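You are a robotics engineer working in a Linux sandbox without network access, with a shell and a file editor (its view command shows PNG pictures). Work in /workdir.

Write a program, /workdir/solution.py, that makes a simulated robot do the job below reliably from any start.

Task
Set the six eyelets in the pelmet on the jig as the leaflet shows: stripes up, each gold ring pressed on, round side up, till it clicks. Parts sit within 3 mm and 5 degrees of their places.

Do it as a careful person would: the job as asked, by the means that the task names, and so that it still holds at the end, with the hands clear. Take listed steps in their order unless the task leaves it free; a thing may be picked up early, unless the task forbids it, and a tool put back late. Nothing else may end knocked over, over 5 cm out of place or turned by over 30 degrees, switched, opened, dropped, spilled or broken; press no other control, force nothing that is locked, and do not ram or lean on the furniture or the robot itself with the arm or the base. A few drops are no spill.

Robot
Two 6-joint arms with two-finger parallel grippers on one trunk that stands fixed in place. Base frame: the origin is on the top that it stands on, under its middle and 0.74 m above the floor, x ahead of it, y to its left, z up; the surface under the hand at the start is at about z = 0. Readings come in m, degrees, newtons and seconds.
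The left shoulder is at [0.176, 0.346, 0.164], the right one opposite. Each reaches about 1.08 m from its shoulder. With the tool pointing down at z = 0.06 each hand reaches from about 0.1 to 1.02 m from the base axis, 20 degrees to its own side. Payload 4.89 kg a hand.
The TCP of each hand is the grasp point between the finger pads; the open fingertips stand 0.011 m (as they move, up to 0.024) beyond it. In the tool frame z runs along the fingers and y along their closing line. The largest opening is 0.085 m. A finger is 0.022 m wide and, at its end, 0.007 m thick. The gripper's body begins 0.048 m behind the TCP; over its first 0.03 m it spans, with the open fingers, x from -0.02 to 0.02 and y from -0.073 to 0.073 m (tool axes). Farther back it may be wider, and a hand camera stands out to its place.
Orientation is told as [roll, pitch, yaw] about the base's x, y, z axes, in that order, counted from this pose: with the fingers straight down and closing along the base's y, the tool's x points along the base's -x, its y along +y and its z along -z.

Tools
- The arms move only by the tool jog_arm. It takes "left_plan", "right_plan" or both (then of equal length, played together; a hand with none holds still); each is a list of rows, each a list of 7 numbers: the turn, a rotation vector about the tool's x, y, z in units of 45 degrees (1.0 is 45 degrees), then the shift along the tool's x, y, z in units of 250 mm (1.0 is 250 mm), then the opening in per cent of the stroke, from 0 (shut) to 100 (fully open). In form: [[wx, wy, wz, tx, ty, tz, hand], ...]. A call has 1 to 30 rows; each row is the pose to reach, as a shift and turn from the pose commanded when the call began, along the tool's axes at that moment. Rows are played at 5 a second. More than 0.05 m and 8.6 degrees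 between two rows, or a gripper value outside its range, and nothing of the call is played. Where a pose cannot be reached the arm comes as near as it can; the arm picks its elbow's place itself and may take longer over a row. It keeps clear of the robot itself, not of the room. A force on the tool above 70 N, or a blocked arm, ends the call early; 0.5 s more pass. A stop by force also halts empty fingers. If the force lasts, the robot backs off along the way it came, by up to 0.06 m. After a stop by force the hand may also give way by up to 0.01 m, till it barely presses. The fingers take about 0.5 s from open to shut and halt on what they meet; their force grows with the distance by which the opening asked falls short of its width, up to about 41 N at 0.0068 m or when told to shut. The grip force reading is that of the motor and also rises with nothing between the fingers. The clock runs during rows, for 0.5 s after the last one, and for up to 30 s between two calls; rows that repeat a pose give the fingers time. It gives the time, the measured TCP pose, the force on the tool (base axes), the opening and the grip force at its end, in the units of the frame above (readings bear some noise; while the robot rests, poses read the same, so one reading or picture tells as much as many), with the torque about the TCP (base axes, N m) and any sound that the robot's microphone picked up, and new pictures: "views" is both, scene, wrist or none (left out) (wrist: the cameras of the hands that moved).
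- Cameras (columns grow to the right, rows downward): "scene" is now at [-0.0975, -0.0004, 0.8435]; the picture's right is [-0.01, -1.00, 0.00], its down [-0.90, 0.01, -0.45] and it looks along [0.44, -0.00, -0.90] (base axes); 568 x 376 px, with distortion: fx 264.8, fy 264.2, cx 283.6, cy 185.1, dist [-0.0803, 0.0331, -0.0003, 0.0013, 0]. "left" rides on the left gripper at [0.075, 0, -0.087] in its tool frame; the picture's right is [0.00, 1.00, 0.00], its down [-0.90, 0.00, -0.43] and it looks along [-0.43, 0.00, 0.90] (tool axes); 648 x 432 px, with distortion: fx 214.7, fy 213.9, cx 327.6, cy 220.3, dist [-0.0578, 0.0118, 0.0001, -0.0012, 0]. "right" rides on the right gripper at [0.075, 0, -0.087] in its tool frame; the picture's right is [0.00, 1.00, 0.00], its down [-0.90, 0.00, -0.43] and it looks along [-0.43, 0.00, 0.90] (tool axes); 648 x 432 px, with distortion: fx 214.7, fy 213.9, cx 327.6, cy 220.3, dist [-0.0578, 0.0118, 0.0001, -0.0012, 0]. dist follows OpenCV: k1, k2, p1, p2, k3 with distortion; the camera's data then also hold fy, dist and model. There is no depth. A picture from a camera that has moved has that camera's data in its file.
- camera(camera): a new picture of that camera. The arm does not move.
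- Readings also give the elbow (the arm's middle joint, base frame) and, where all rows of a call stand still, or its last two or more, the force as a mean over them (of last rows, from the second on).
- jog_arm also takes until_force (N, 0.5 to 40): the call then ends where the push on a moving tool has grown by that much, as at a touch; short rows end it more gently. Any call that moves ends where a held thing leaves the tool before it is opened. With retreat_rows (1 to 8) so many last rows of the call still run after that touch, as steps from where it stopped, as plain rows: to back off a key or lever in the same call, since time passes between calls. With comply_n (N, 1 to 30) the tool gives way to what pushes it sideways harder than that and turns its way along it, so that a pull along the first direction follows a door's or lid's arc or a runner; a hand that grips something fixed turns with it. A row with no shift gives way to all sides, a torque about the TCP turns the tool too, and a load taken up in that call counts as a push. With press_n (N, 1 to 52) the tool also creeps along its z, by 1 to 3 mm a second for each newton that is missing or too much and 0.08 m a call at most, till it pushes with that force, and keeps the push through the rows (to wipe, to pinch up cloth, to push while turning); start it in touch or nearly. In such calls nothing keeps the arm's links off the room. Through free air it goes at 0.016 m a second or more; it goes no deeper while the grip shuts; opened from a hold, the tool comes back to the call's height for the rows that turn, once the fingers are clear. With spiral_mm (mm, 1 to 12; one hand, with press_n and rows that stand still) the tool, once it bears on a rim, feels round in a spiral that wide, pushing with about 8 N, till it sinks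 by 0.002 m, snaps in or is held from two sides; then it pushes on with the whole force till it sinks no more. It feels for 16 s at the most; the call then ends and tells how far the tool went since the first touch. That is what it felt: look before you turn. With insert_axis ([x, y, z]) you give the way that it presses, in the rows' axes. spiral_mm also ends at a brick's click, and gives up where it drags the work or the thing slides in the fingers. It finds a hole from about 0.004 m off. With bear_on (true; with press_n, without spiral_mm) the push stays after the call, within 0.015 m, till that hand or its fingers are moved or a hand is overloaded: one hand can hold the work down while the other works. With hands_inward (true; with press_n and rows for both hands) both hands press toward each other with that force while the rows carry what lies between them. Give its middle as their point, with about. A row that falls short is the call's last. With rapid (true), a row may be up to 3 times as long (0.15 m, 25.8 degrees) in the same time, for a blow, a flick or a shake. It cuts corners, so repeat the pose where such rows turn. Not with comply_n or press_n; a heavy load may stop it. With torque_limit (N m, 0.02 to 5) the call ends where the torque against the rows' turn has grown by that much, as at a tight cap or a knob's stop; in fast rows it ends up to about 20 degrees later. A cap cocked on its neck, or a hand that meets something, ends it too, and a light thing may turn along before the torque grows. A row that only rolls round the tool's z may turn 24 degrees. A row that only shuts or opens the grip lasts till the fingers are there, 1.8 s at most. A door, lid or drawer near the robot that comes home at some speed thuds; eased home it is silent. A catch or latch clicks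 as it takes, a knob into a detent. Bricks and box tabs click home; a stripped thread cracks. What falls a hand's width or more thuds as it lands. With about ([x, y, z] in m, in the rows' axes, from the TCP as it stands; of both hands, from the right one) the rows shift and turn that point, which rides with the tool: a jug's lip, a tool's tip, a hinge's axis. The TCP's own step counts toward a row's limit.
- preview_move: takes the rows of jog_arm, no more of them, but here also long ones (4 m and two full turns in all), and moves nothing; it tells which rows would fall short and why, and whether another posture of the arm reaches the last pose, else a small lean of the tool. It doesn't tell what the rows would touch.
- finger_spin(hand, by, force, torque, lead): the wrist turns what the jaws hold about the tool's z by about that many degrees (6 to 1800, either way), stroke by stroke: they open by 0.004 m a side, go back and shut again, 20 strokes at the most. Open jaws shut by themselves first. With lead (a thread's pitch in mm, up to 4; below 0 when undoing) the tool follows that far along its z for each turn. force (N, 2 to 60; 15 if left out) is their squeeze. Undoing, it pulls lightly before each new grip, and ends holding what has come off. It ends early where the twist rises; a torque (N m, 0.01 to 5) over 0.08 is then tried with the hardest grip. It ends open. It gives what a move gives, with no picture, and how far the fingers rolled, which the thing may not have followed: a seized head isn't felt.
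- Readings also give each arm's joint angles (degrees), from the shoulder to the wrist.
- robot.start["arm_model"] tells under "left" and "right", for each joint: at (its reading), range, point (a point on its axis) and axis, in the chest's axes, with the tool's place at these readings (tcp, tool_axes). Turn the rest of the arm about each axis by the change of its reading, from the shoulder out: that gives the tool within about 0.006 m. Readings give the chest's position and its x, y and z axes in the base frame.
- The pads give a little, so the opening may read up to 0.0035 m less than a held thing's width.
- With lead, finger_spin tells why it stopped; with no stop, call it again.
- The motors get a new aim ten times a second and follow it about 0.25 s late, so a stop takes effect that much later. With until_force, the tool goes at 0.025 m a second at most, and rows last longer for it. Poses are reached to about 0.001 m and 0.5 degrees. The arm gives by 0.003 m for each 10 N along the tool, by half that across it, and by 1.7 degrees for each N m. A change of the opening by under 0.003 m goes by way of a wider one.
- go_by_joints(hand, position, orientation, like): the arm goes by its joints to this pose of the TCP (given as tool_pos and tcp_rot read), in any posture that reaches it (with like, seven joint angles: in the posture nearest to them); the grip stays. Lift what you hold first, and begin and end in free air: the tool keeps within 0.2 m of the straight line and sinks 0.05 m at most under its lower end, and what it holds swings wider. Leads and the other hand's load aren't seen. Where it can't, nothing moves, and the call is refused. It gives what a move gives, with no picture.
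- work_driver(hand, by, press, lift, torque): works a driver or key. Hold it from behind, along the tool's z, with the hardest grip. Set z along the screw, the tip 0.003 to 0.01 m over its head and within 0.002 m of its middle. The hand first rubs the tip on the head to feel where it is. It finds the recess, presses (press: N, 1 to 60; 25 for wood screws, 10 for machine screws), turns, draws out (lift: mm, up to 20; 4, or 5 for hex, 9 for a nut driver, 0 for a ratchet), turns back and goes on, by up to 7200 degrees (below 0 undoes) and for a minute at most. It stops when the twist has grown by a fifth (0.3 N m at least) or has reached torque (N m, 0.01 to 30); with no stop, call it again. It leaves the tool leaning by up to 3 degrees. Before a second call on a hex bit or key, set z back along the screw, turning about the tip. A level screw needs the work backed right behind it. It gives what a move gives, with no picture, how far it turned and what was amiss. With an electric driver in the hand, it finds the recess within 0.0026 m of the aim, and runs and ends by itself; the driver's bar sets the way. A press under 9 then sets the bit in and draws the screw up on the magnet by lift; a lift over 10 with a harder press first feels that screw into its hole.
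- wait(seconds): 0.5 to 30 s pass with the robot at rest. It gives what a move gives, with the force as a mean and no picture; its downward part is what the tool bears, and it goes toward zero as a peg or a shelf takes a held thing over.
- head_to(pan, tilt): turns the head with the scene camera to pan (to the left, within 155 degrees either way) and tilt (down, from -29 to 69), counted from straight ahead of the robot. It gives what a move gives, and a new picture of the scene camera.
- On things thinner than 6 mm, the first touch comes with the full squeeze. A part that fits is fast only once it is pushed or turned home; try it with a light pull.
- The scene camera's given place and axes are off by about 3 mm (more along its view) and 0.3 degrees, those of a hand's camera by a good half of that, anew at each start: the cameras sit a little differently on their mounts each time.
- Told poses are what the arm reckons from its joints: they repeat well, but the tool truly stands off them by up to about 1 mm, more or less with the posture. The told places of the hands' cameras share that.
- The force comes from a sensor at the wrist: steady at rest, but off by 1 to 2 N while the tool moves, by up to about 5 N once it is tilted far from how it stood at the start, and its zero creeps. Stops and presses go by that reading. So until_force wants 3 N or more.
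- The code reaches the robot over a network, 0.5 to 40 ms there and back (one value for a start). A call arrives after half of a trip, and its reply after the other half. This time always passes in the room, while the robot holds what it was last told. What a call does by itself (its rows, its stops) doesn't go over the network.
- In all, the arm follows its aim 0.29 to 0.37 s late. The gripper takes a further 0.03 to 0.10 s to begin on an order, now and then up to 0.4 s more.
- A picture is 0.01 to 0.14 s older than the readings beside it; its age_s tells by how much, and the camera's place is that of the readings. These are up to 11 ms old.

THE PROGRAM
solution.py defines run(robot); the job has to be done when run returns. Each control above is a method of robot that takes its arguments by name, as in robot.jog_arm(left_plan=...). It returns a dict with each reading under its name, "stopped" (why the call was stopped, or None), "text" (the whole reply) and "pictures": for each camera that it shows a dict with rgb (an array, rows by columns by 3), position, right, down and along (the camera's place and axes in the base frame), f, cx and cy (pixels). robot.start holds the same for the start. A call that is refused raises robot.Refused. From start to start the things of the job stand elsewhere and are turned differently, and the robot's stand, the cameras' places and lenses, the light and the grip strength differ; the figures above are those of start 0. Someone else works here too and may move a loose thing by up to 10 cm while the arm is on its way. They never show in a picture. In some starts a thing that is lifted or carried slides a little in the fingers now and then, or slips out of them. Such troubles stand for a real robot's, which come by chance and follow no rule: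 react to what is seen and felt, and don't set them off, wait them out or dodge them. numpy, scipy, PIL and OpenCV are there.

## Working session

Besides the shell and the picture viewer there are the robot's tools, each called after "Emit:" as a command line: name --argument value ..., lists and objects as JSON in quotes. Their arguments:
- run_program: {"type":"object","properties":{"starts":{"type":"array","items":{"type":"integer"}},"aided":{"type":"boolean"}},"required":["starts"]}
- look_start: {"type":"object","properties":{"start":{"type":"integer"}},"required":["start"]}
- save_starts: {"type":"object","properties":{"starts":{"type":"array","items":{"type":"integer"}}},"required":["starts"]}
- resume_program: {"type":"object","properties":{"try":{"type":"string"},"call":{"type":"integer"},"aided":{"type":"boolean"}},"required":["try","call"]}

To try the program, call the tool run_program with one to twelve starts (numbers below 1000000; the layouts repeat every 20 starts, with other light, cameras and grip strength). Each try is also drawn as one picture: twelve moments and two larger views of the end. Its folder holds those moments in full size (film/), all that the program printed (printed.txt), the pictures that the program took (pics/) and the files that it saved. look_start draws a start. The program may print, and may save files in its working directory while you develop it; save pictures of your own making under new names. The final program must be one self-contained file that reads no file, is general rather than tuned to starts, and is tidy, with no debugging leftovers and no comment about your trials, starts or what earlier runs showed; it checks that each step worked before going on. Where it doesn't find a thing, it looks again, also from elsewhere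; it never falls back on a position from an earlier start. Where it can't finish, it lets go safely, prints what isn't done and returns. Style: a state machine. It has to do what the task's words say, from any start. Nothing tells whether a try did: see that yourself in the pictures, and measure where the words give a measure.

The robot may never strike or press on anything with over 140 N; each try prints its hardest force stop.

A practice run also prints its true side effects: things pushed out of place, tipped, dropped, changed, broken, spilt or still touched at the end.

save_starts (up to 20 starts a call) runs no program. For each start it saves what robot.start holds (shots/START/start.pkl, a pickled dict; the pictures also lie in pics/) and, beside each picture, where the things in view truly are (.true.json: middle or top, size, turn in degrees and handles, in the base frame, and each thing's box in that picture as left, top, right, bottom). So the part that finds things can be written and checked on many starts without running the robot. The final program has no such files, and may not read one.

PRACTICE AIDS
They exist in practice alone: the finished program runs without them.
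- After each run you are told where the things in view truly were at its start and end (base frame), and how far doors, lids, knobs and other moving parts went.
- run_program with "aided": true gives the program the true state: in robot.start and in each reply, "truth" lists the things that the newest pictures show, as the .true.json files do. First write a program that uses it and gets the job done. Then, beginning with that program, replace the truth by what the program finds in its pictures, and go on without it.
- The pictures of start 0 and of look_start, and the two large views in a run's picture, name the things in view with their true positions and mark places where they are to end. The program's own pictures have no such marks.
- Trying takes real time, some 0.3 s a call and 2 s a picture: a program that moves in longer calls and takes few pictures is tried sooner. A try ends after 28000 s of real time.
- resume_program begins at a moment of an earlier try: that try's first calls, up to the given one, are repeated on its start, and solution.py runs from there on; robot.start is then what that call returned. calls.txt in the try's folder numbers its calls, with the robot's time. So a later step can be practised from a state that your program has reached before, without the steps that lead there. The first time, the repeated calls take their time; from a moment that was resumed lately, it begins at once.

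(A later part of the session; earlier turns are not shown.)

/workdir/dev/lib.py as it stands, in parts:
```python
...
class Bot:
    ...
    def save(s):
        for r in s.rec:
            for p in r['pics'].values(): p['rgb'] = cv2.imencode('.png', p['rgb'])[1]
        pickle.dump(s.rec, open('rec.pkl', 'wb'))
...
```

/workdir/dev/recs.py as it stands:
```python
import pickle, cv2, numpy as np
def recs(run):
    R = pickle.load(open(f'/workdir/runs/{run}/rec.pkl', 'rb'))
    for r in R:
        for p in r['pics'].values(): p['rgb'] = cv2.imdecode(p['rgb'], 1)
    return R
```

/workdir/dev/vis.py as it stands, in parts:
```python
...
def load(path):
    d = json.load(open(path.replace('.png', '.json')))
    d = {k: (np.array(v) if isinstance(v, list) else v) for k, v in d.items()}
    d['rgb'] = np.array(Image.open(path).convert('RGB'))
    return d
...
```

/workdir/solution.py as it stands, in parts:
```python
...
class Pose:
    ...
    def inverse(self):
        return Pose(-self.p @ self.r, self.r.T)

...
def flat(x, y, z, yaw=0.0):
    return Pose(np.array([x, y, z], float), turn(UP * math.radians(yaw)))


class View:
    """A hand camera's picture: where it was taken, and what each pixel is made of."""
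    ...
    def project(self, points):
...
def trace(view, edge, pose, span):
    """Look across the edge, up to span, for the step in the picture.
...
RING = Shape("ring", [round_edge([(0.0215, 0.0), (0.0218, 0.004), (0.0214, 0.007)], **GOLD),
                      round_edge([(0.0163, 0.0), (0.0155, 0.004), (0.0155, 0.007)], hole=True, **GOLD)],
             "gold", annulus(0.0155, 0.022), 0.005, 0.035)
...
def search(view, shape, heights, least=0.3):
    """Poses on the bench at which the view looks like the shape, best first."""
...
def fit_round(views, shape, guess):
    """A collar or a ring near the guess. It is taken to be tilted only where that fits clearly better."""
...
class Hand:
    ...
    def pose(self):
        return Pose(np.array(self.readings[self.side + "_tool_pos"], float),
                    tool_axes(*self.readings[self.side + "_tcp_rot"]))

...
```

View /tmp/end038.png

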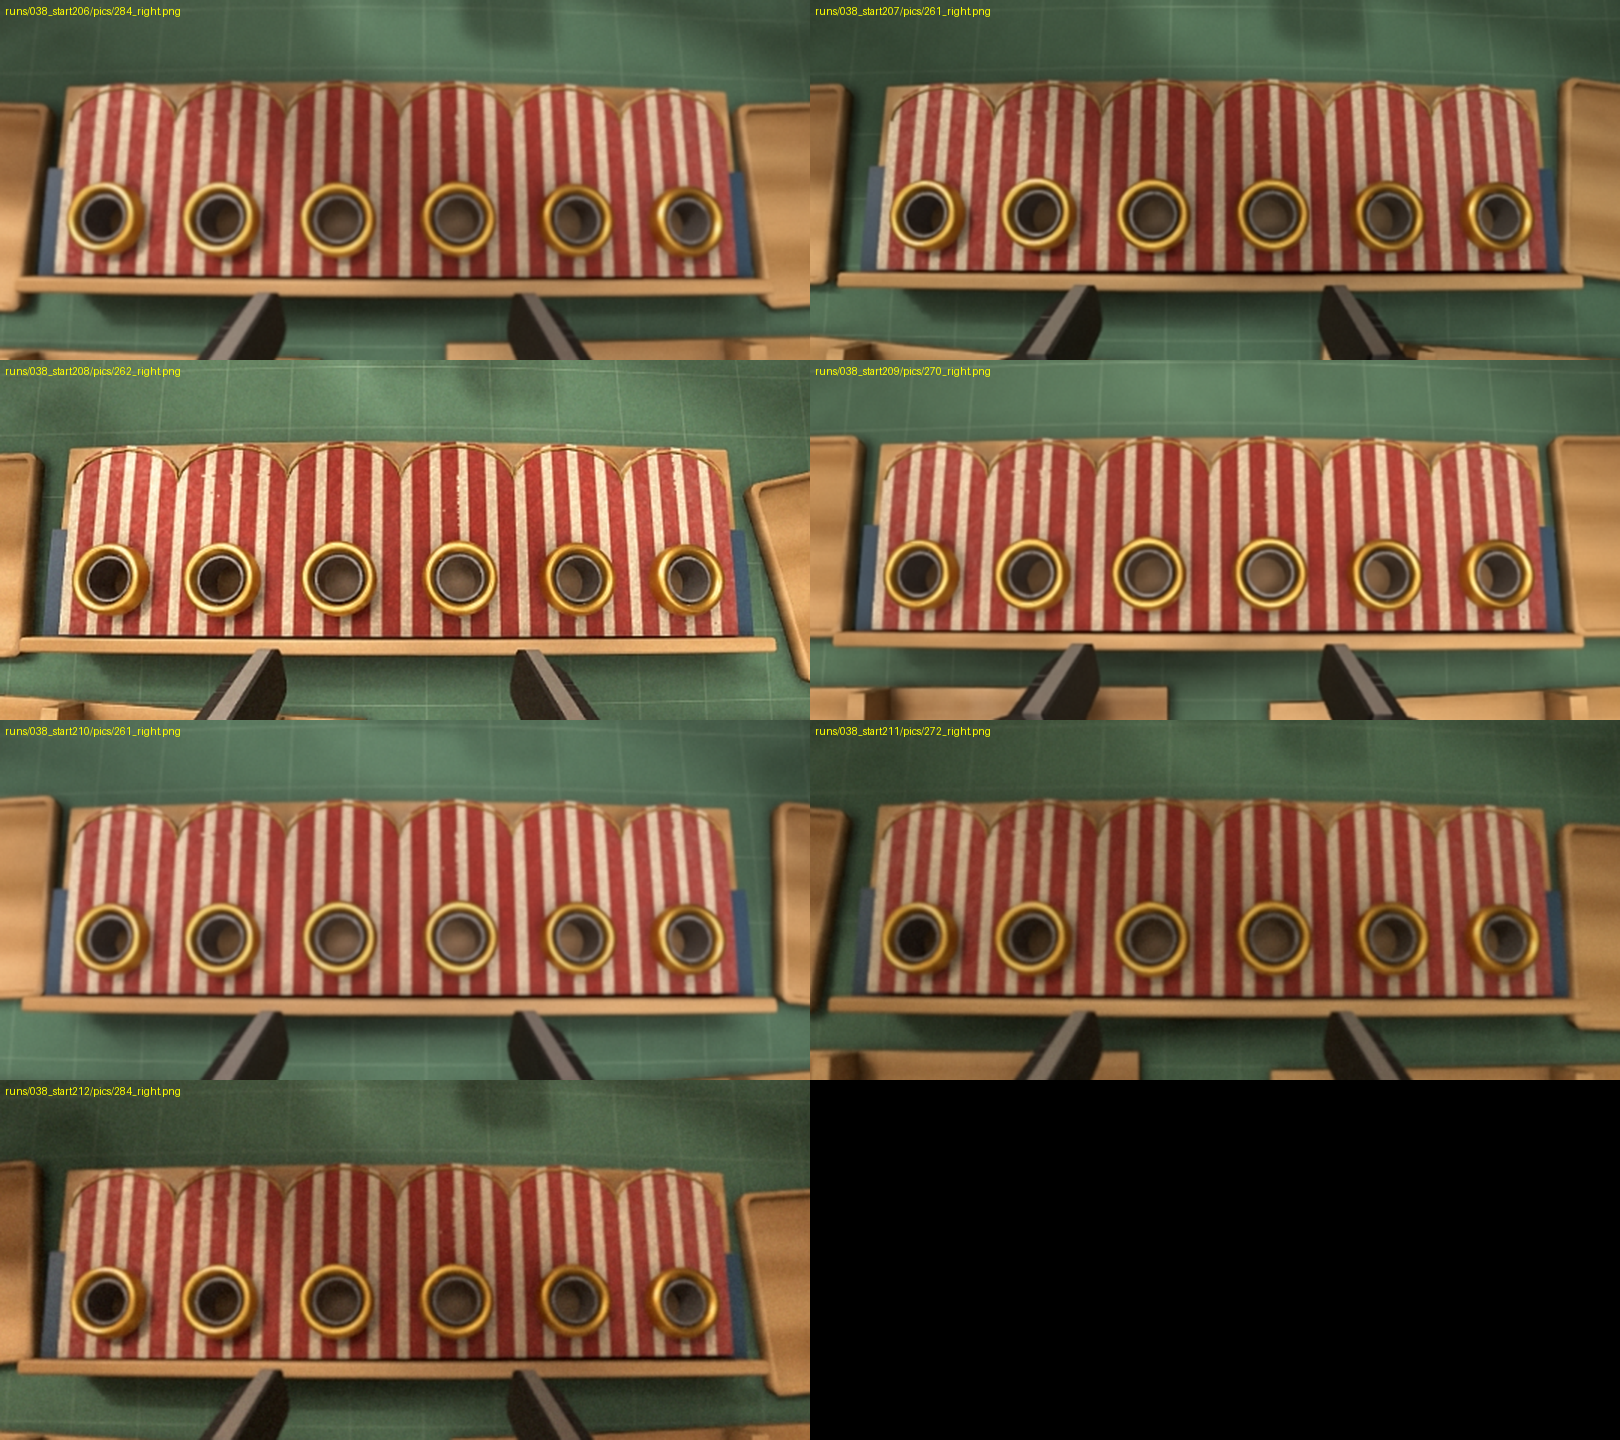

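```bash
cd /workdir; cat > dev/picsheet.py <<'E'
import sys,glob,json
from PIL import Image,ImageDraw
d,lo,hi,out=sys.argv[1],int(sys.argv[2]),int(sys.argv[3]),sys.argv[4]
ps=[p for p in sorted(glob.glob(d+'/pics/*.png')) if lo<=int(p.split('/')[-1][:3])<=hi]
n=4
W=Image.new('RGB',(432*n,288*((len(ps)+n-1)//n)))
for i,p in enumerate(ps):
    im=Image.open(p).convert('RGB').resize((432,288),Image.LANCZOS)
    j=json.load(open(p[:-4]+'.json'))
    ImageDraw.Draw(im).text((5,5),p.split('/')[-1]+' '+str([round(v,3) for v in j.get('position',[])]),fill=(255,255,0))
    W.paste(im,(432*(i%n),288*(i//n)))
W.save(out); print(len(ps))
E
for s in 037_start200 037_start201 037_start202 037_start204 037_start205 038_start206 038_start209 038_start211 038_start212; do echo $s; ls runs/$s/pics/*.png | sed 's/.*\///; s/.png//; s/_left/L/; s/_right/R/' | tr '\n' ' '; echo; done; python dev/picsheet.py runs/038_start212 255 290 /tmp/s212.png
```

```text
037_start200
000L 000R 000_scene 006R 007R 009R 010R 012R 015L 016L 018L 019L 021L 022L 024L 026L 030L 039L 040L 041L 044L 048L 057L 058L 059L 062L 066L 074L 076L 077L 079L 083L 091L 093L 094L 096L 100L 108L 109L 110L 113L 116L 124L 125L 127L 128L 129L 136L 141L 145L 147R 149R 150R 157R 161R 166R 167R 168R 170R 174R 181R 183R 184R 186R 189R 197R 198R 199R 201R 205R 212R 214R 215R 217R 220R 228R 229R 230R 232R 235R 243R 244R 245R 247R 251R 258R 259R 
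037_start201
000L 000R 000_scene 006R 007R 009R 010R 012R 015L 016L 018L 019L 021L 022L 024L 026L 030L 039L 040L 041L 044L 048L 057L 058L 059L 062L 066L 074L 076L 077L 079L 083L 091L 093L 094L 095L 097L 099L 103L 111L 112L 113L 114L 116L 118L 122L 127L 135L 136L 137L 139L 140L 147L 151L 156L 158R 159R 161R 167R 172R 176R 180R 181R 183R 185R 188R 196R 197R 198R 200R 204R 211R 213R 214R 216R 219R 227R 228R 229R 231R 235R 242R 243R 244R 246R 250R 257R 258R 259R 260R 262R 264R 267R 275R 276R 
037_start202
000L 000R 000_scene 006R 007R 009R 010R 012R 015L 016L 018L 019L 021L 022L 024L 026L 030L 039L 040L 041L 044L 048L 056L 058L 059L 061L 065L 074L 075L 076L 079L 083L 091L 092L 093L 096L 099L 107L 108L 110L 112L 116L 124L 125L 126L 127L 128L 135L 140L 144L 147R 148R 149R 156R 160R 165R 169R 170R 171R 174R 177R 185R 186R 187R 189R 193R 200R 201R 203R 205R 208R 216R 217R 218R 220R 224R 231R 232R 233R 235R 239R 246R 247R 248R 251R 254R 261R 262R 
037_start204
000L 000R 000_scene 006R 007R 009R 010R 012R 015L 016L 018L 019L 021L 022L 024L 026L 030L 039L 040L 041L 044L 048L 054L 063L 064L 065L 068L 072L 080L 081L 083L 085L 089L 097L 098L 099L 102L 105L 113L 114L 116L 118L 122L 130L 131L 132L 133L 135L 141L 146L 150L 153R 154R 155R 162R 166R 171R 172R 173R 175R 179R 186R 187R 189R 191R 194R 202R 203R 204R 206R 210R 217R 218R 219R 222R 225R 233R 234R 235R 237R 239R 243R 251R 252R 253R 255R 258R 266R 267R 268R 
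037_start205
000L 000R 000_scene 006R 007R 009R 010R 012R 015L 016L 018L 019L 021L 022L 024L 026L 030L 039L 040L 041L 044L 048L 057L 058L 059L 062L 066L 074L 076L 077L 079L 083L 091L 093L 094L 096L 100L 108L 109L 110L 113L 116L 124L 125L 127L 128L 129L 136L 140L 145L 149L 154L 156R 157R 159R 165R 170R 174R 175R 176R 179R 182R 190R 191R 192R 194R 198R 205R 206R 207R 210R 213R 221R 222R 223R 225R 228R 236R 237R 238R 240R 244R 251R 252R 253R 255R 259R 266R 267R 
038_start206
000L 000R 000_scene 006R 008R 009R 010R 012R 015L 016L 018L 019L 021L 022L 024L 026L 030L 039L 040L 041L 044L 048L 054L 062L 064L 065L 068L 072L 080L 081L 083L 085L 089L 097L 098L 099L 102L 105L 111L 119L 120L 121L 123L 127L 135L 136L 137L 138L 140L 146L 151L 155L 160L 162R 163R 164R 171R 176R 180R 184R 188R 190R 191R 193R 196R 204R 205R 206R 208R 212R 219R 221R 222R 224R 227R 235R 236R 237R 239R 243R 250R 251R 252R 254R 258R 265R 266R 267R 268R 270R 272R 275R 283R 284R 285R 
038_start209
000L 000R 000_scene 006R 007R 009R 010R 012R 015L 016L 018L 019L 021L 022L 024L 026L 030L 039L 040L 041L 044L 048L 057L 058L 059L 062L 066L 074L 076L 077L 079L 083L 091L 093L 094L 096L 100L 106L 113L 115L 116L 118L 122L 130L 131L 132L 133L 135L 141L 146L 150L 153R 154R 155R 162R 166R 171R 175R 176R 177R 180R 183R 191R 192R 193R 195R 199R 206R 207R 208R 211R 214R 222R 223R 224R 226R 229R 237R 238R 239R 241R 243R 247R 254R 255R 256R 258R 262R 269R 270R 
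038_start211
000L 000R 000_scene 006R 007R 009R 010R 012R 015L 016L 018L 019L 021L 022L 024L 026L 030L 039L 040L 041L 044L 048L 057L 058L 059L 062L 066L 074L 076L 077L 079L 083L 091L 093L 094L 096L 100L 108L 109L 111L 113L 117L 125L 126L 127L 128L 129L 131L 137L 142L 146L 149R 150R 151R 158R 162R 167R 171R 179R 180R 181R 183R 187R 194R 195R 197R 199R 202R 210R 211R 212R 214R 218R 225R 226R 227R 230R 233R 240R 242R 243R 245R 248R 256R 257R 258R 260R 263R 271R 272R 
038_start212
000L 000R 000_scene 006R 007R 009R 010R 012R 015L 016L 018L 019L 021L 022L 024L 025L 027L 029L 033L 042L 043L 044L 047L 051L 059L 061L 062L 064L 068L 077L 078L 079L 081L 085L 093L 095L 096L 098L 102L 110L 111L 112L 113L 115L 116L 117L 120L 123L 131L 132L 133L 135L 136L 143L 147L 151L 156L 163L 166R 167R 168R 175R 179R 184R 185R 186R 188R 192R 199R 200R 201R 204R 207R 215R 216R 217R 219R 222R 230R 231R 232R 234R 238R 245R 246R 247R 249R 253R 260R 261R 262R 264R 269R 270R 272R 275R 283R 284R 
10
```

View /tmp/s212.png

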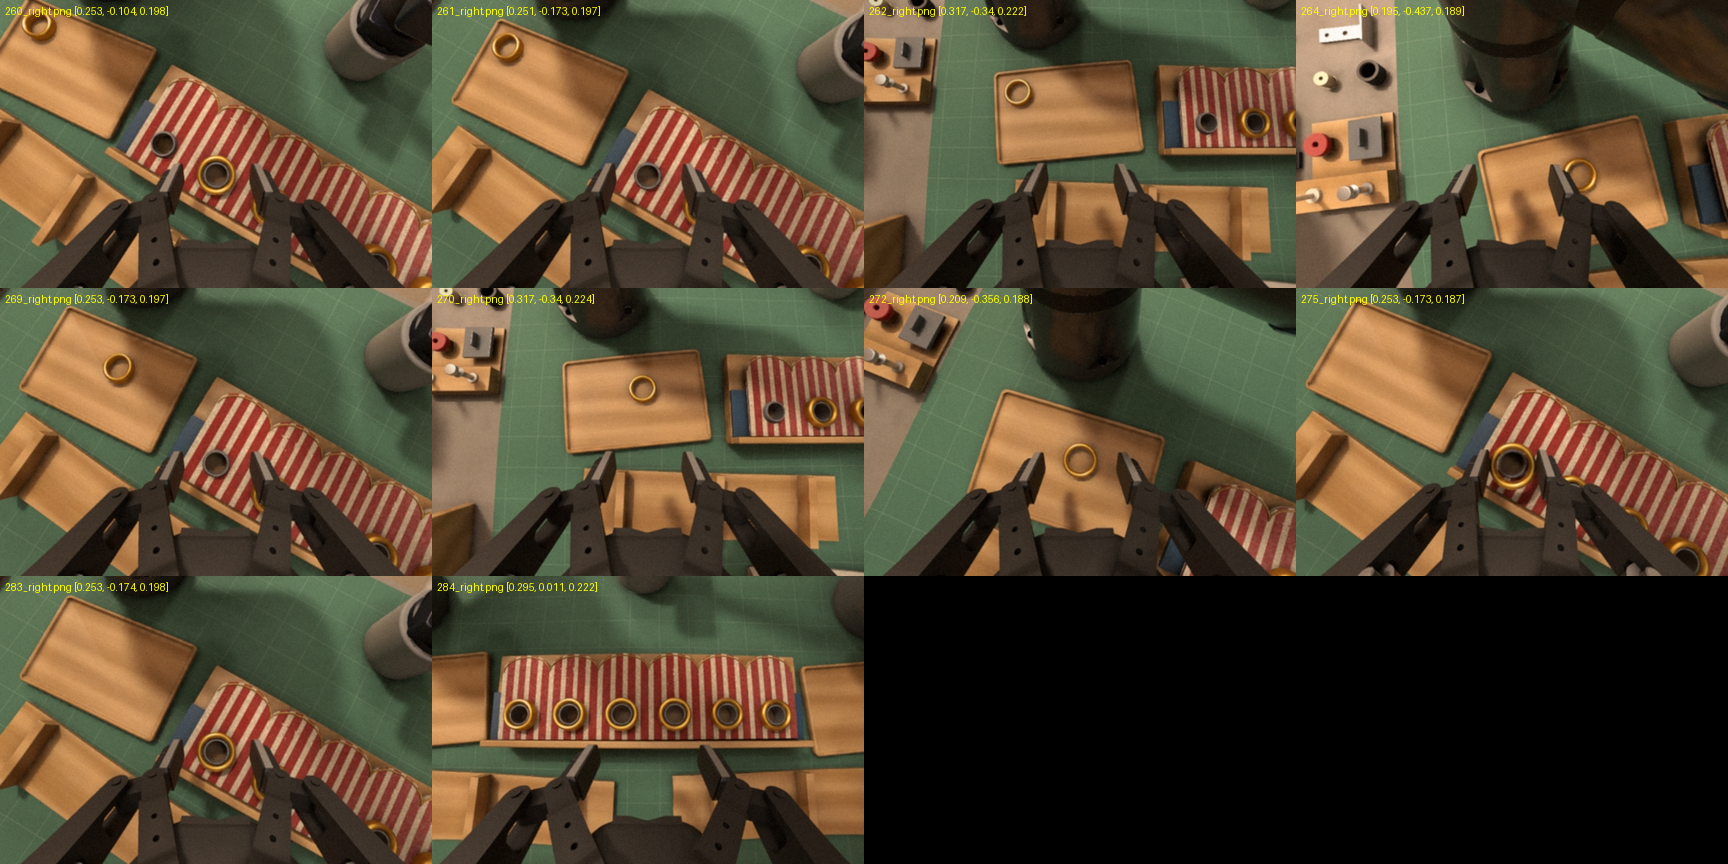

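```bash
cd /workdir; python dev/picsheet.py runs/037_start201 93 127 /tmp/s201.png; python dev/picsheet.py runs/038_start206 265 290 /tmp/s206.png
```

```text
14
10
```

View /tmp/s201.png

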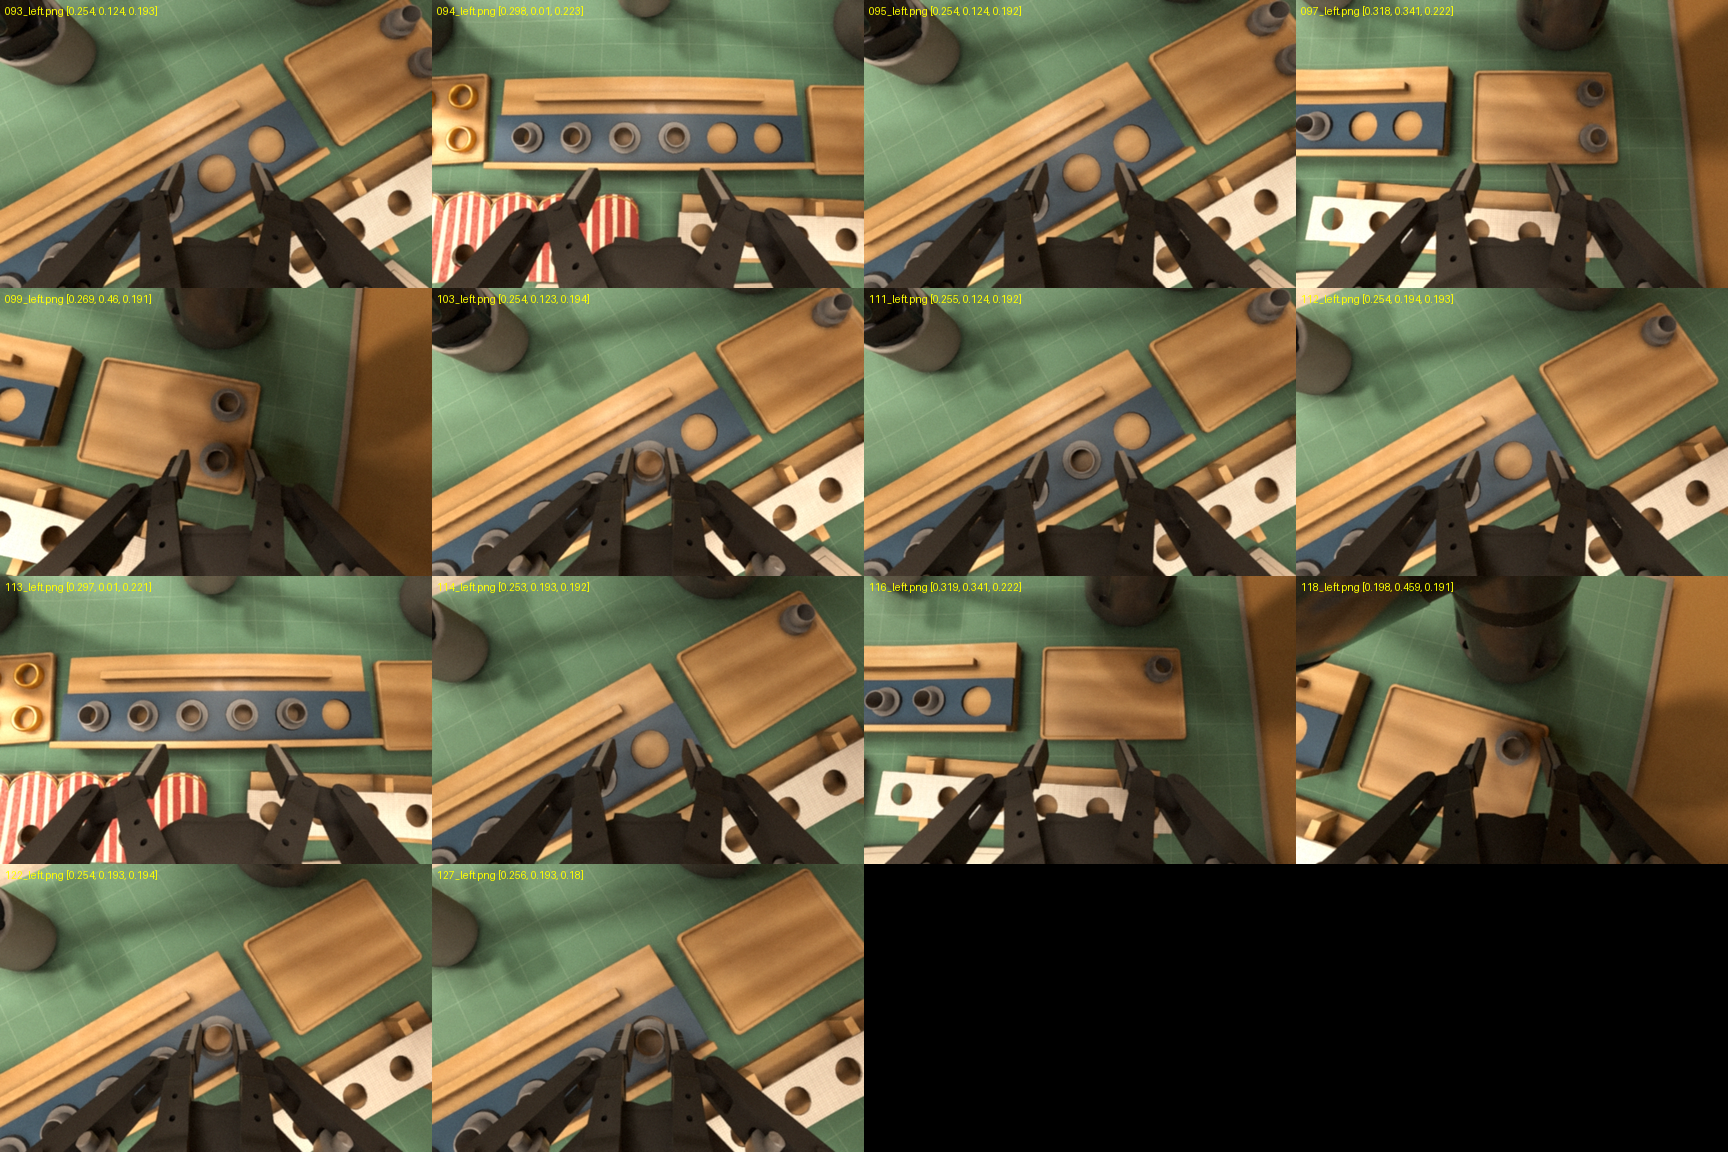

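View /tmp/s206.png

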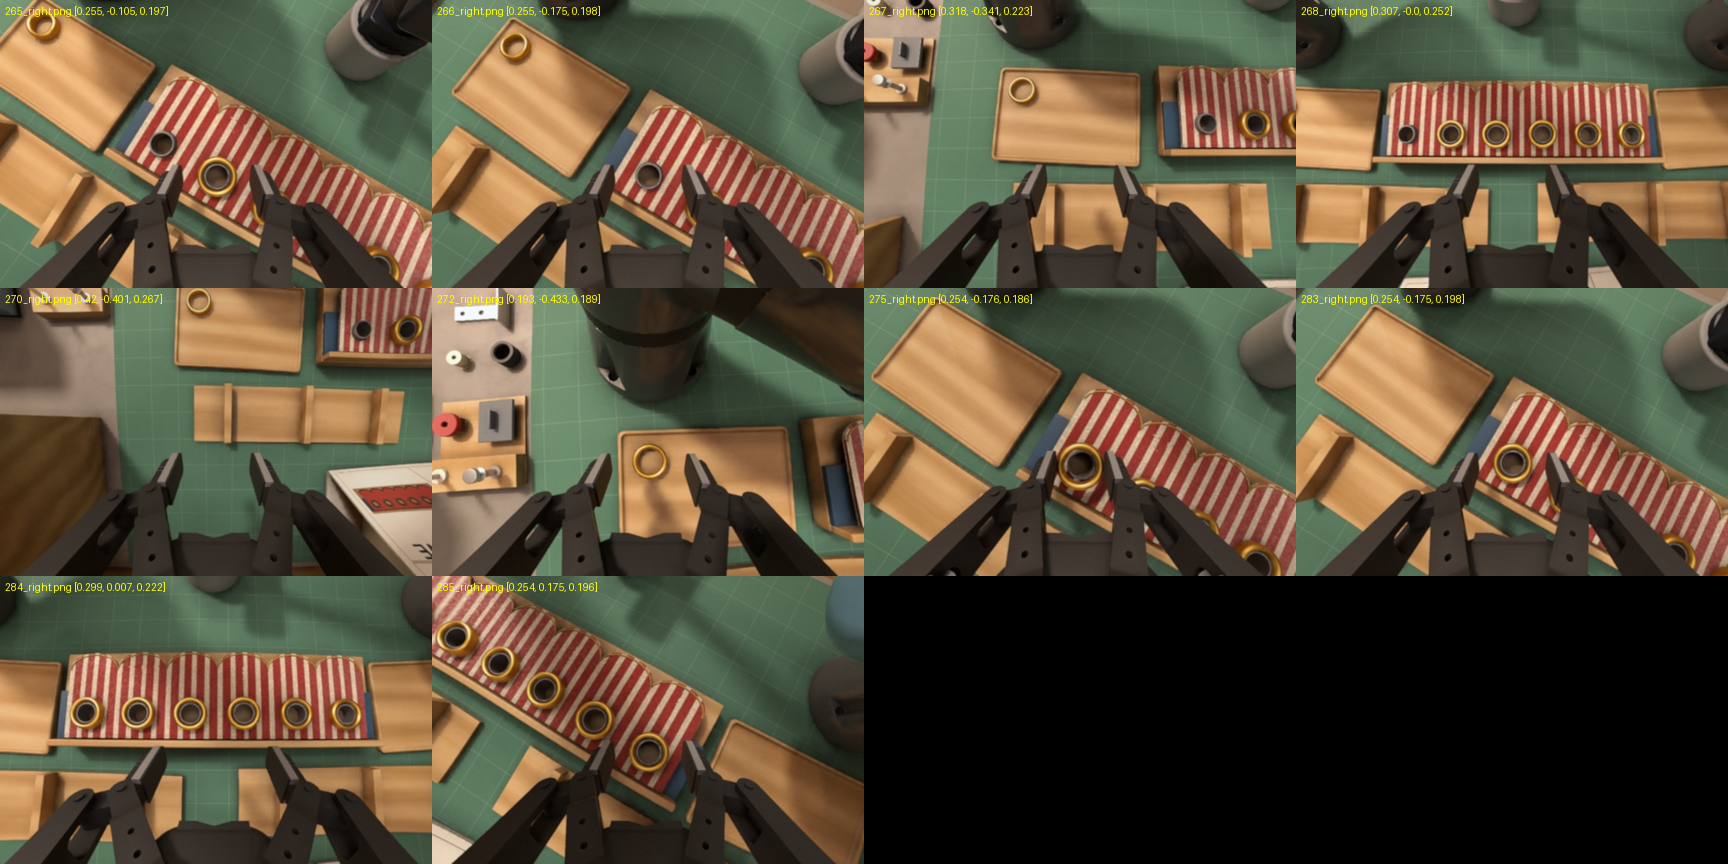

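```bash
cd /workdir; cat dev/pv.py | head -60; cat > dev/t21.py <<'E'
import sys,glob,json,numpy as np
sys.path.insert(0,'/workdir')
import importlib.util
spec=importlib.util.spec_from_file_location('sol',sys.argv[1]); S=importlib.util.module_from_spec(spec); sys.modules['sol']=S; spec.loader.exec_module(S)
from PIL import Image
import cv2
from scipy import ndimage
def load(p,opening=0.06):
    j=json.load(open(p[:-4]+'.json')); j['rgb']=np.array(Image.open(p).convert('RGB'))
    axes=np.column_stack([j['right'],j['down'],j['along']])
    cam=S.Pose(np.array(j['position']),S.Rotation.from_matrix(axes).as_matrix())
    m=S.Pose(np.array([0.075,0,-0.087]),S.Rotation.from_matrix(np.column_stack([[0,1,0],[-0.903,0,-0.43],[-0.43,0,0.903]])).as_matrix())
    return S.View(j,cam@m.inverse(),opening,S.flat(0,0,0)),cam
if __name__=='__main__':
  for d in sorted(glob.glob('runs/03[78]_start*')):
    line=[]
    for p in sorted(glob.glob(d+'/pics/*_right.png')):
        j=json.load(open(p[:-4]+'.json')); pos=j['position']
        if abs(pos[0]-0.318)<0.006 and abs(pos[1]+0.34)<0.006:
            v,_=load(p)
            gs=[g for g in S.search(v,S.RING,(0.003,0.027),least=0.2) if g.p[1]<-0.25]
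            strong=[g for g in S.search(v,S.RING,(0.003,0.027),least=0.45) if g.p[1]<-0.25]
            sup=[round(S.fit_round([v],S.RING,g).support,2) for g in gs[:7]]
            line.append(f"{len(strong)}/{sup}")
    print(d,' | '.join(line),flush=True)
E
python dev/t21.py solution.py
```

```text
import sys; sys.path.insert(0,'/workdir/src')
from p1 import *
from recs import recs
np.set_printoptions(suppress=True,precision=2,linewidth=200)
def mkview(r,side=None):
    side=side or list(r['pics'])[-1]; rd=r['read']
    v=View(r['pics'][side],Pose(np.array(rd[side+'_tool_pos']),tool_axes(*rd[side+'_tcp_rot'])),rd[side+'_grip_width'],Pose(*r['mount']) if 'mount' in r else flat(0,0,0)); v.side=side; v.rec=r
    return v
def draw(v,edges,pose,sc=1,span=0.0,im=None):
    if im is None:
        im=v.rgb[...,::-1].copy(); im[v.maps['clear']<.5]+=(60,0,0)
        im=cv2.resize(np.clip(im,0,255).astype(np.uint8),None,fx=sc,fy=sc,interpolation=cv2.INTER_CUBIC)
    for e in edges:
        pts,ac,off,sure,px=trace(v,e,pose,span)
        if not len(pts): continue
        for a,b,s in zip(v.project(pts),v.project(pts+ac*off[:,None]),sure):
            cv2.circle(im,tuple(np.round((a+.5)*sc-.5).astype(int)),max(0,sc//4),(255,255,0),-1)
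            if sc>2: cv2.circle(im,tuple(np.round((b+.5)*sc-.5).astype(int)),max(0,sc//4),(0,255,0) if s>.25 else (0,0,255),-1)
    return im
def crop(v,im,p,h,sc):
    c=(v.project(np.array(p))+.5)*sc
    return cv2.getRectSubPix(im,(2*h*sc,2*h*sc),(float(c[0]),float(c[1])))[::-1,::-1]
def sheet(ims,cols,out='../v/a.png'):
    ims=[np.ascontiguousarray(i) for i in ims]
    while len(ims)%cols: ims.append(ims[0]*0)
    cv2.imwrite(out,np.vstack([np.hstack(ims[k:k+cols]) for k in range(0,len(ims),cols)]))
runs/037_start200 6/[np.float64(0.96), np.float64(0.97), np.float64(1.0), np.float64(0.86), np.float64(0.97), np.float64(0.76), np.float64(0.45)] | 5/[np.float64(0.94), np.float64(0.9), np.float64(0.98), np.float64(1.0), np.float64(0.82), np.float64(0.48), np.float64(0.41)] | 4/[np.float64(1.0), np.float64(0.99), np.float64(0.96), np.float64(0.78), np.float64(0.45), np.float64(0.44), np.float64(0.45)] | 3/[np.float64(1.0), np.float64(0.96), np.float64(0.78), np.float64(0.45), np.float64(0.43), np.float64(0.34), np.float64(0.47)] | 2/[np.float64(0.96), np.float64(0.77), np.float64(0.44), np.float64(0.39), np.float64(0.44), np.float64(0.43), np.float64(0.17)] | 1/[np.float64(0.8), np.float64(0.42), np.float64(0.46), np.float64(0.48), np.float64(0.41), np.float64(0.18), np.float64(0.21)]
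runs/037_start201 6/[np.float64(0.96), np.float64(1.0), np.float64(0.96), np.float64(0.92), np.float64(0.93), np.float64(0.41), np.float64(0.19)] | 5/[np.float64(0.96), np.float64(0.95), np.float64(0.92), np.float64(0.91), np.float64(0.73), np.float64(0.42), np.float64(0.2)] | 4/[np.float64(0.97), np.float64(0.96), np.float64(0.89), np.float64(0.42), np.float64(0.43), np.float64(0.28), np.float64(0.24)] | 3/[np.float64(0.96), np.float64(0.97), np.float64(0.76), np.float64(0.34), np.float64(0.2), np.float64(0.43), np.float64(0.32)] | 2/[np.float64(0.92), np.float64(0.4), np.float64(0.44), np.float64(0.19), np.float64(0.19), np.float64(0.4), np.float64(0.41)] | 1/[np.float64(0.42), np.float64(0.46), np.float64(0.2), np.float64(0.2), np.float64(0.24), np.float64(0.47), np.float64(0.43)]
runs/037_start202 6/[np.float64(1.0), np.float64(1.0), np.float64(1.0), np.float64(1.0), np.float64(1.0), np.float64(1.0), np.float64(0.43)] | 5/[np.float64(1.0), np.float64(1.0), np.float64(1.0), np.float64(1.0), np.float64(0.99), np.float64(0.21), np.float64(0.2)] | 4/[np.float64(1.0), np.float64(1.0), np.float64(1.0), np.float64(1.0), np.float64(0.2), np.float64(0.18), np.float64(0.2)] | 3/[np.float64(1.0), np.float64(1.0), np.float64(1.0), np.float64(0.18), np.float64(0.2), np.float64(0.45), np.float64(0.21)] | 2/[np.float64(1.0), np.float64(0.99), np.float64(0.18), np.float64(0.2), np.float64(0.41), np.float64(0.2), np.float64(0.41)] | 1/[np.float64(0.99), np.float64(0.16), np.float64(0.44), np.float64(0.18), np.float64(0.18), np.float64(0.21), np.float64(0.44)]
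runs/037_start203 6/[np.float64(1.0), np.float64(0.99), np.float64(1.0), np.float64(1.0), np.float64(1.0), np.float64(0.96), np.float64(0.18)] | 5/[np.float64(0.97), np.float64(1.0), np.float64(1.0), np.float64(1.0), np.float64(0.99), np.float64(0.21), np.float64(0.21)] | 4/[np.float64(0.98), np.float64(1.0), np.float64(0.99), np.float64(1.0), np.float64(0.42), np.float64(0.21), np.float64(0.17)] | 3/[np.float64(1.0), np.float64(1.0), np.float64(1.0), np.float64(0.4), np.float64(0.18), np.float64(0.2), np.float64(0.2)] | 2/[np.float64(1.0), np.float64(0.98), np.float64(0.43), np.float64(0.19), np.float64(0.49), np.float64(0.19), np.float64(0.21)] | 1/[np.float64(1.0), np.float64(0.18), np.float64(0.18), np.float64(0.4), np.float64(0.2), np.float64(0.48), np.float64(0.46)]
runs/037_start204 6/[np.float64(0.99), np.float64(1.0), np.float64(0.99), np.float64(1.0), np.float64(1.0), np.float64(0.94), np.float64(0.28)] | 5/[np.float64(1.0), np.float64(1.0), np.float64(1.0), np.float64(1.0), np.float64(0.91), np.float64(0.49), np.float64(0.16)] | 4/[np.float64(1.0), np.float64(1.0), np.float64(1.0), np.float64(0.95), np.float64(0.25), np.float64(0.47), np.float64(0.19)] | 3/[np.float64(1.0), np.float64(1.0), np.float64(1.0), np.float64(0.29), np.float64(0.29), np.float64(0.38), np.float64(0.15)] | 2/[np.float64(1.0), np.float64(0.92), np.float64(0.45), np.float64(0.23), np.float64(0.23), np.float64(0.16), np.float64(0.25)] | 1/[np.float64(0.99), np.float64(0.47), np.float64(0.19), np.float64(0.22), np.float64(0.2), np.float64(0.2), np.float64(0.2)]
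runs/037_start205 6/[np.float64(0.95), np.float64(0.81), np.float64(0.96), np.float64(0.97), np.float64(0.88), np.float64(0.89), np.float64(0.54)] | 5/[np.float64(0.97), np.float64(0.83), np.float64(0.98), np.float64(0.96), np.float64(0.98), np.float64(0.44), np.float64(0.43)] | 4/[np.float64(0.82), np.float64(0.91), np.float64(0.98), np.float64(0.9), np.float64(0.45), np.float64(0.44), np.float64(0.46)] | 3/[np.float64(0.83), np.float64(0.98), np.float64(0.91), np.float64(0.46), np.float64(0.47), np.float64(0.48), np.float64(0.22)] | 2/[np.float64(0.97), np.float64(0.92), np.float64(0.53), np.float64(0.38), np.float64(0.42), np.float64(0.39), np.float64(0.16)] | 1/[np.float64(0.83), np.float64(0.46), np.float64(0.47), np.float64(0.39), np.float64(0.22), np.float64(0.21), np.float64(0.43)]
runs/038_start206 7/[np.float64(0.94), np.float64(0.89), np.float64(0.92), np.float64(0.96), np.float64(0.99), np.float64(0.42), np.float64(0.41)] | 5/[np.float64(0.93), np.float64(0.9), np.float64(0.92), np.float64(0.93), np.float64(0.41), np.float64(0.49), np.float64(0.45)] | 4/[np.float64(0.92), np.float64(0.93), np.float64(0.96), np.float64(0.35), np.float64(0.48), np.float64(0.44), np.float64(0.43)] | 3/[np.float64(0.92), np.float64(0.97), np.float64(0.34), np.float64(0.44), np.float64(0.4), np.float64(0.53), np.float64(0.49)] | 2/[np.float64(0.9), np.float64(0.44), np.float64(0.47), np.float64(0.36), np.float64(0.45), np.float64(0.43), np.float64(0.18)] | 1/[np.float64(0.74), np.float64(0.48), np.float64(0.4), np.float64(0.4), np.float64(0.47), np.float64(0.21), np.float64(0.23)]
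runs/038_start207 6/[np.float64(0.97), np.float64(0.96), np.float64(1.0), np.float64(0.97), np.float64(0.96), np.float64(0.78), np.float64(0.4)] | 5/[np.float64(0.96), np.float64(0.95), np.float64(0.94), np.float64(0.94), np.float64(0.36), np.float64(0.54), np.float64(0.47)] | 4/[np.float64(0.96), np.float64(0.94), np.float64(0.93), np.float64(0.6), np.float64(0.47), np.float64(0.47), np.float64(0.47)] | 3/[np.float64(1.0), np.float64(0.93), np.float64(0.67), np.float64(0.16), np.float64(0.48), np.float64(0.47), np.float64(0.48)] | 2/[np.float64(0.96), np.float64(0.89), np.float64(0.47), np.float64(0.47), np.float64(0.19), np.float64(0.2), np.float64(0.43)] | 1/[np.float64(0.71), np.float64(0.47), np.float64(0.18), np.float64(0.51), np.float64(0.2), np.float64(0.53), np.float64(0.2)]
runs/038_start208 6/[np.float64(1.0), np.float64(1.0), np.float64(0.99), np.float64(1.0), np.float64(0.96), np.float64(0.8), np.float64(0.38)] | 6/[np.float64(0.99), np.float64(0.97), np.float64(1.0), np.float64(0.85), np.float64(1.0), np.float64(0.26), np.float64(0.25)] | 4/[np.float64(0.97), np.float64(1.0), np.float64(1.0), np.float64(0.8), np.float64(0.31), np.float64(0.35), np.float64(0.3)] | 4/[np.float64(0.99), np.float64(0.98), np.float64(0.8), np.float64(0.32), np.float64(0.31), np.float64(0.45), np.float64(0.38)] | 2/[np.float64(0.99), np.float64(0.81), np.float64(0.23), np.float64(0.32), np.float64(0.43), np.float64(0.35), np.float64(0.44)] | 1/[np.float64(0.84), np.float64(0.45), np.float64(0.21), np.float64(0.32), np.float64(0.25), np.float64(0.21), np.float64(0.43)]
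runs/038_start209 6/[np.float64(1.0), np.float64(1.0), np.float64(0.99), np.float64(1.0), np.float64(1.0), np.float64(0.97), np.float64(0.48)] | 5/[np.float64(1.0), np.float64(1.0), np.float64(1.0), np.float64(1.0), np.float64(0.99), np.float64(0.41), np.float64(0.16)] | 4/[np.float64(1.0), np.float64(0.98), np.float64(1.0), np.float64(1.0), np.float64(0.47), np.float64(0.17), np.float64(0.18)] | 3/[np.float64(0.98), np.float64(1.0), np.float64(1.0), np.float64(0.49), np.float64(0.2), np.float64(0.2), np.float64(0.2)] | 2/[np.float64(0.98), np.float64(1.0), np.float64(0.47), np.float64(0.17), np.float64(0.17), np.float64(0.48), np.float64(0.21)] | 1/[np.float64(1.0), np.float64(0.42), np.float64(0.16), np.float64(0.53), np.float64(0.18), np.float64(0.19), np.float64(0.42)]
runs/038_start210 6/[np.float64(1.0), np.float64(1.0), np.float64(0.94), np.float64(1.0), np.float64(1.0), np.float64(1.0), np.float64(0.17)] | 5/[np.float64(1.0), np.float64(1.0), np.float64(0.94), np.float64(1.0), np.float64(1.0), np.float64(0.2), np.float64(0.16)] | 4/[np.float64(1.0), np.float64(1.0), np.float64(0.94), np.float64(1.0), np.float64(0.21), np.float64(0.16), np.float64(0.2)] | 3/[np.float64(1.0), np.float64(0.91), np.float64(1.0), np.float64(0.16), np.float64(0.19), np.float64(0.18), np.float64(0.18)] | 2/[np.float64(0.9), np.float64(1.0), np.float64(0.22), np.float64(0.16), np.float64(0.22), np.float64(0.18), np.float64(0.39)] | 1/[np.float64(0.94), np.float64(0.17), np.float64(0.2), np.float64(0.2), np.float64(0.19), np.float64(0.19), np.float64(0.44)]
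runs/038_start211 8/[np.float64(0.82), np.float64(0.82), np.float64(0.85), np.float64(0.7), np.float64(0.86), np.float64(0.74), np.float64(0.41)] | 5/[np.float64(0.8), np.float64(0.84), np.float64(0.93), np.float64(0.85), np.float64(0.68), np.float64(0.45), np.float64(0.43)] | 4/[np.float64(0.81), np.float64(0.88), np.float64(0.88), np.float64(0.69), np.float64(0.41), np.float64(0.47), np.float64(0.51)] | 4/[np.float64(0.85), np.float64(0.88), np.float64(0.69), np.float64(0.42), np.float64(0.44), np.float64(0.4), np.float64(0.33)] | 2/[np.float64(0.97), np.float64(0.76), np.float64(0.46), np.float64(0.41), np.float64(0.46), np.float64(0.43), np.float64(0.27)] | 1/[np.float64(0.69), np.float64(0.43), np.float64(0.42), np.float64(0.42), np.float64(0.24), np.float64(0.46), np.float64(0.21)]
runs/038_start212 9/[np.float64(0.84), np.float64(0.9), np.float64(0.9), np.float64(0.88), np.float64(0.78), np.float64(0.64), np.float64(0.48)] | 6/[np.float64(0.86), np.float64(0.91), np.float64(0.88), np.float64(0.75), np.float64(0.41), np.float64(0.47), np.float64(0.45)] | 4/[np.float64(0.85), np.float64(0.77), np.float64(0.96), np.float64(0.41), np.float64(0.41), np.float64(0.47), np.float64(0.48)] | 4/[np.float64(0.92), np.float64(0.81), np.float64(0.68), np.float64(0.42), np.float64(0.45), np.float64(0.45), np.float64(0.17)] | 3/[np.float64(0.75), np.float64(0.45), np.float64(0.42), np.float64(0.51), np.float64(0.43), np.float64(0.26), np.float64(0.18)] | 2/[np.float64(0.67), np.float64(0.43), np.float64(0.44), np.float64(0.42), np.float64(0.26), np.float64(0.42), np.float64(0.24)] | 1/[np.float64(0.89), np.float64(0.42), np.float64(0.5), np.float64(0.45), np.float64(0.24), np.float64(0.44), np.float64(0.35)]
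```

```bash
cd /workdir; cat > dev/t22.py <<'E'
import sys; sys.argv=['x',sys.argv[1] if len(sys.argv)>1 else 'solution.py']
exec(open('dev/t21.py').read().split("if __name__")[0])
def draw(v,edges,pose,sc):
    im=cv2.resize(np.clip(v.rgb[...,::-1],0,255).astype(np.uint8),None,fx=sc,fy=sc,interpolation=cv2.INTER_CUBIC)
    for e in edges:
        pts,ac,off,sure,px=S.trace(v,e,pose,0.0)
        for a,s in zip(v.project(pts),sure):
            cv2.circle(im,tuple(np.round((a+.5)*sc-.5).astype(int)),1,(0,255,0) if s>.25 else (0,0,255),-1)
    return im
rows=[]
for p in ['037_start201/pics/259','038_start206/pics/267','038_start206/pics/252','038_start211/pics/258','038_start212/pics/262','037_start202/pics/248']:
    v,_=load('runs/'+p+'_right.png')
    gs=[g for g in S.search(v,S.RING,(0.003,0.027),least=0.3) if g.p[1]<-0.41 and g.p[0]<0.245]
    g=gs[0]; m=S.fit_round([v],S.RING,g); print(p,g.p,m.pose.p,m.support)
    sc=8; c=(v.project(g.p)+.5)*sc
    def cr(im): return cv2.getRectSubPix(im,(66*sc//2*1+80,66*sc//2*1+80),(float(c[0]),float(c[1])))
    up=lambda a: cv2.cvtColor(cv2.resize((np.clip(a,0,1)*255).astype(np.uint8),None,fx=sc,fy=sc,interpolation=cv2.INTER_CUBIC),cv2.COLOR_GRAY2BGR)
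    rows.append(np.vstack([cr(draw(v,S.RING.edges,m.pose,sc)),cr(up(v.maps['gold'])),cr(up((v.maps['yellowness']+.1)/.55))]))
cv2.imwrite('/tmp/a.png',cv2.resize(np.hstack(rows),None,fx=.8,fy=.8,interpolation=cv2.INTER_AREA))
E
python dev/t22.py
```

```text
037_start201/pics/259 [ 0.207 -0.444  0.003] [ 0.20633844 -0.44288501  0.00362309] 0.4166666666666667
038_start206/pics/267 [ 0.213 -0.435  0.003] [ 0.21045319 -0.43532057  0.00368934] 0.7395833333333334
038_start206/pics/252 [ 0.213 -0.432  0.003] [ 0.21214897 -0.42903023  0.00567221] 0.4375
038_start211/pics/258 [ 0.192 -0.447  0.003] [ 0.19206593 -0.44773888  0.00374846] 0.6875
038_start212/pics/262 [ 0.216 -0.438  0.003] [ 0.21227605 -0.44168953  0.00074274] 0.6666666666666666
037_start202/pics/248 [ 0.219 -0.435  0.003] [ 0.21735741 -0.43694865  0.00458096] 0.9895833333333334
```

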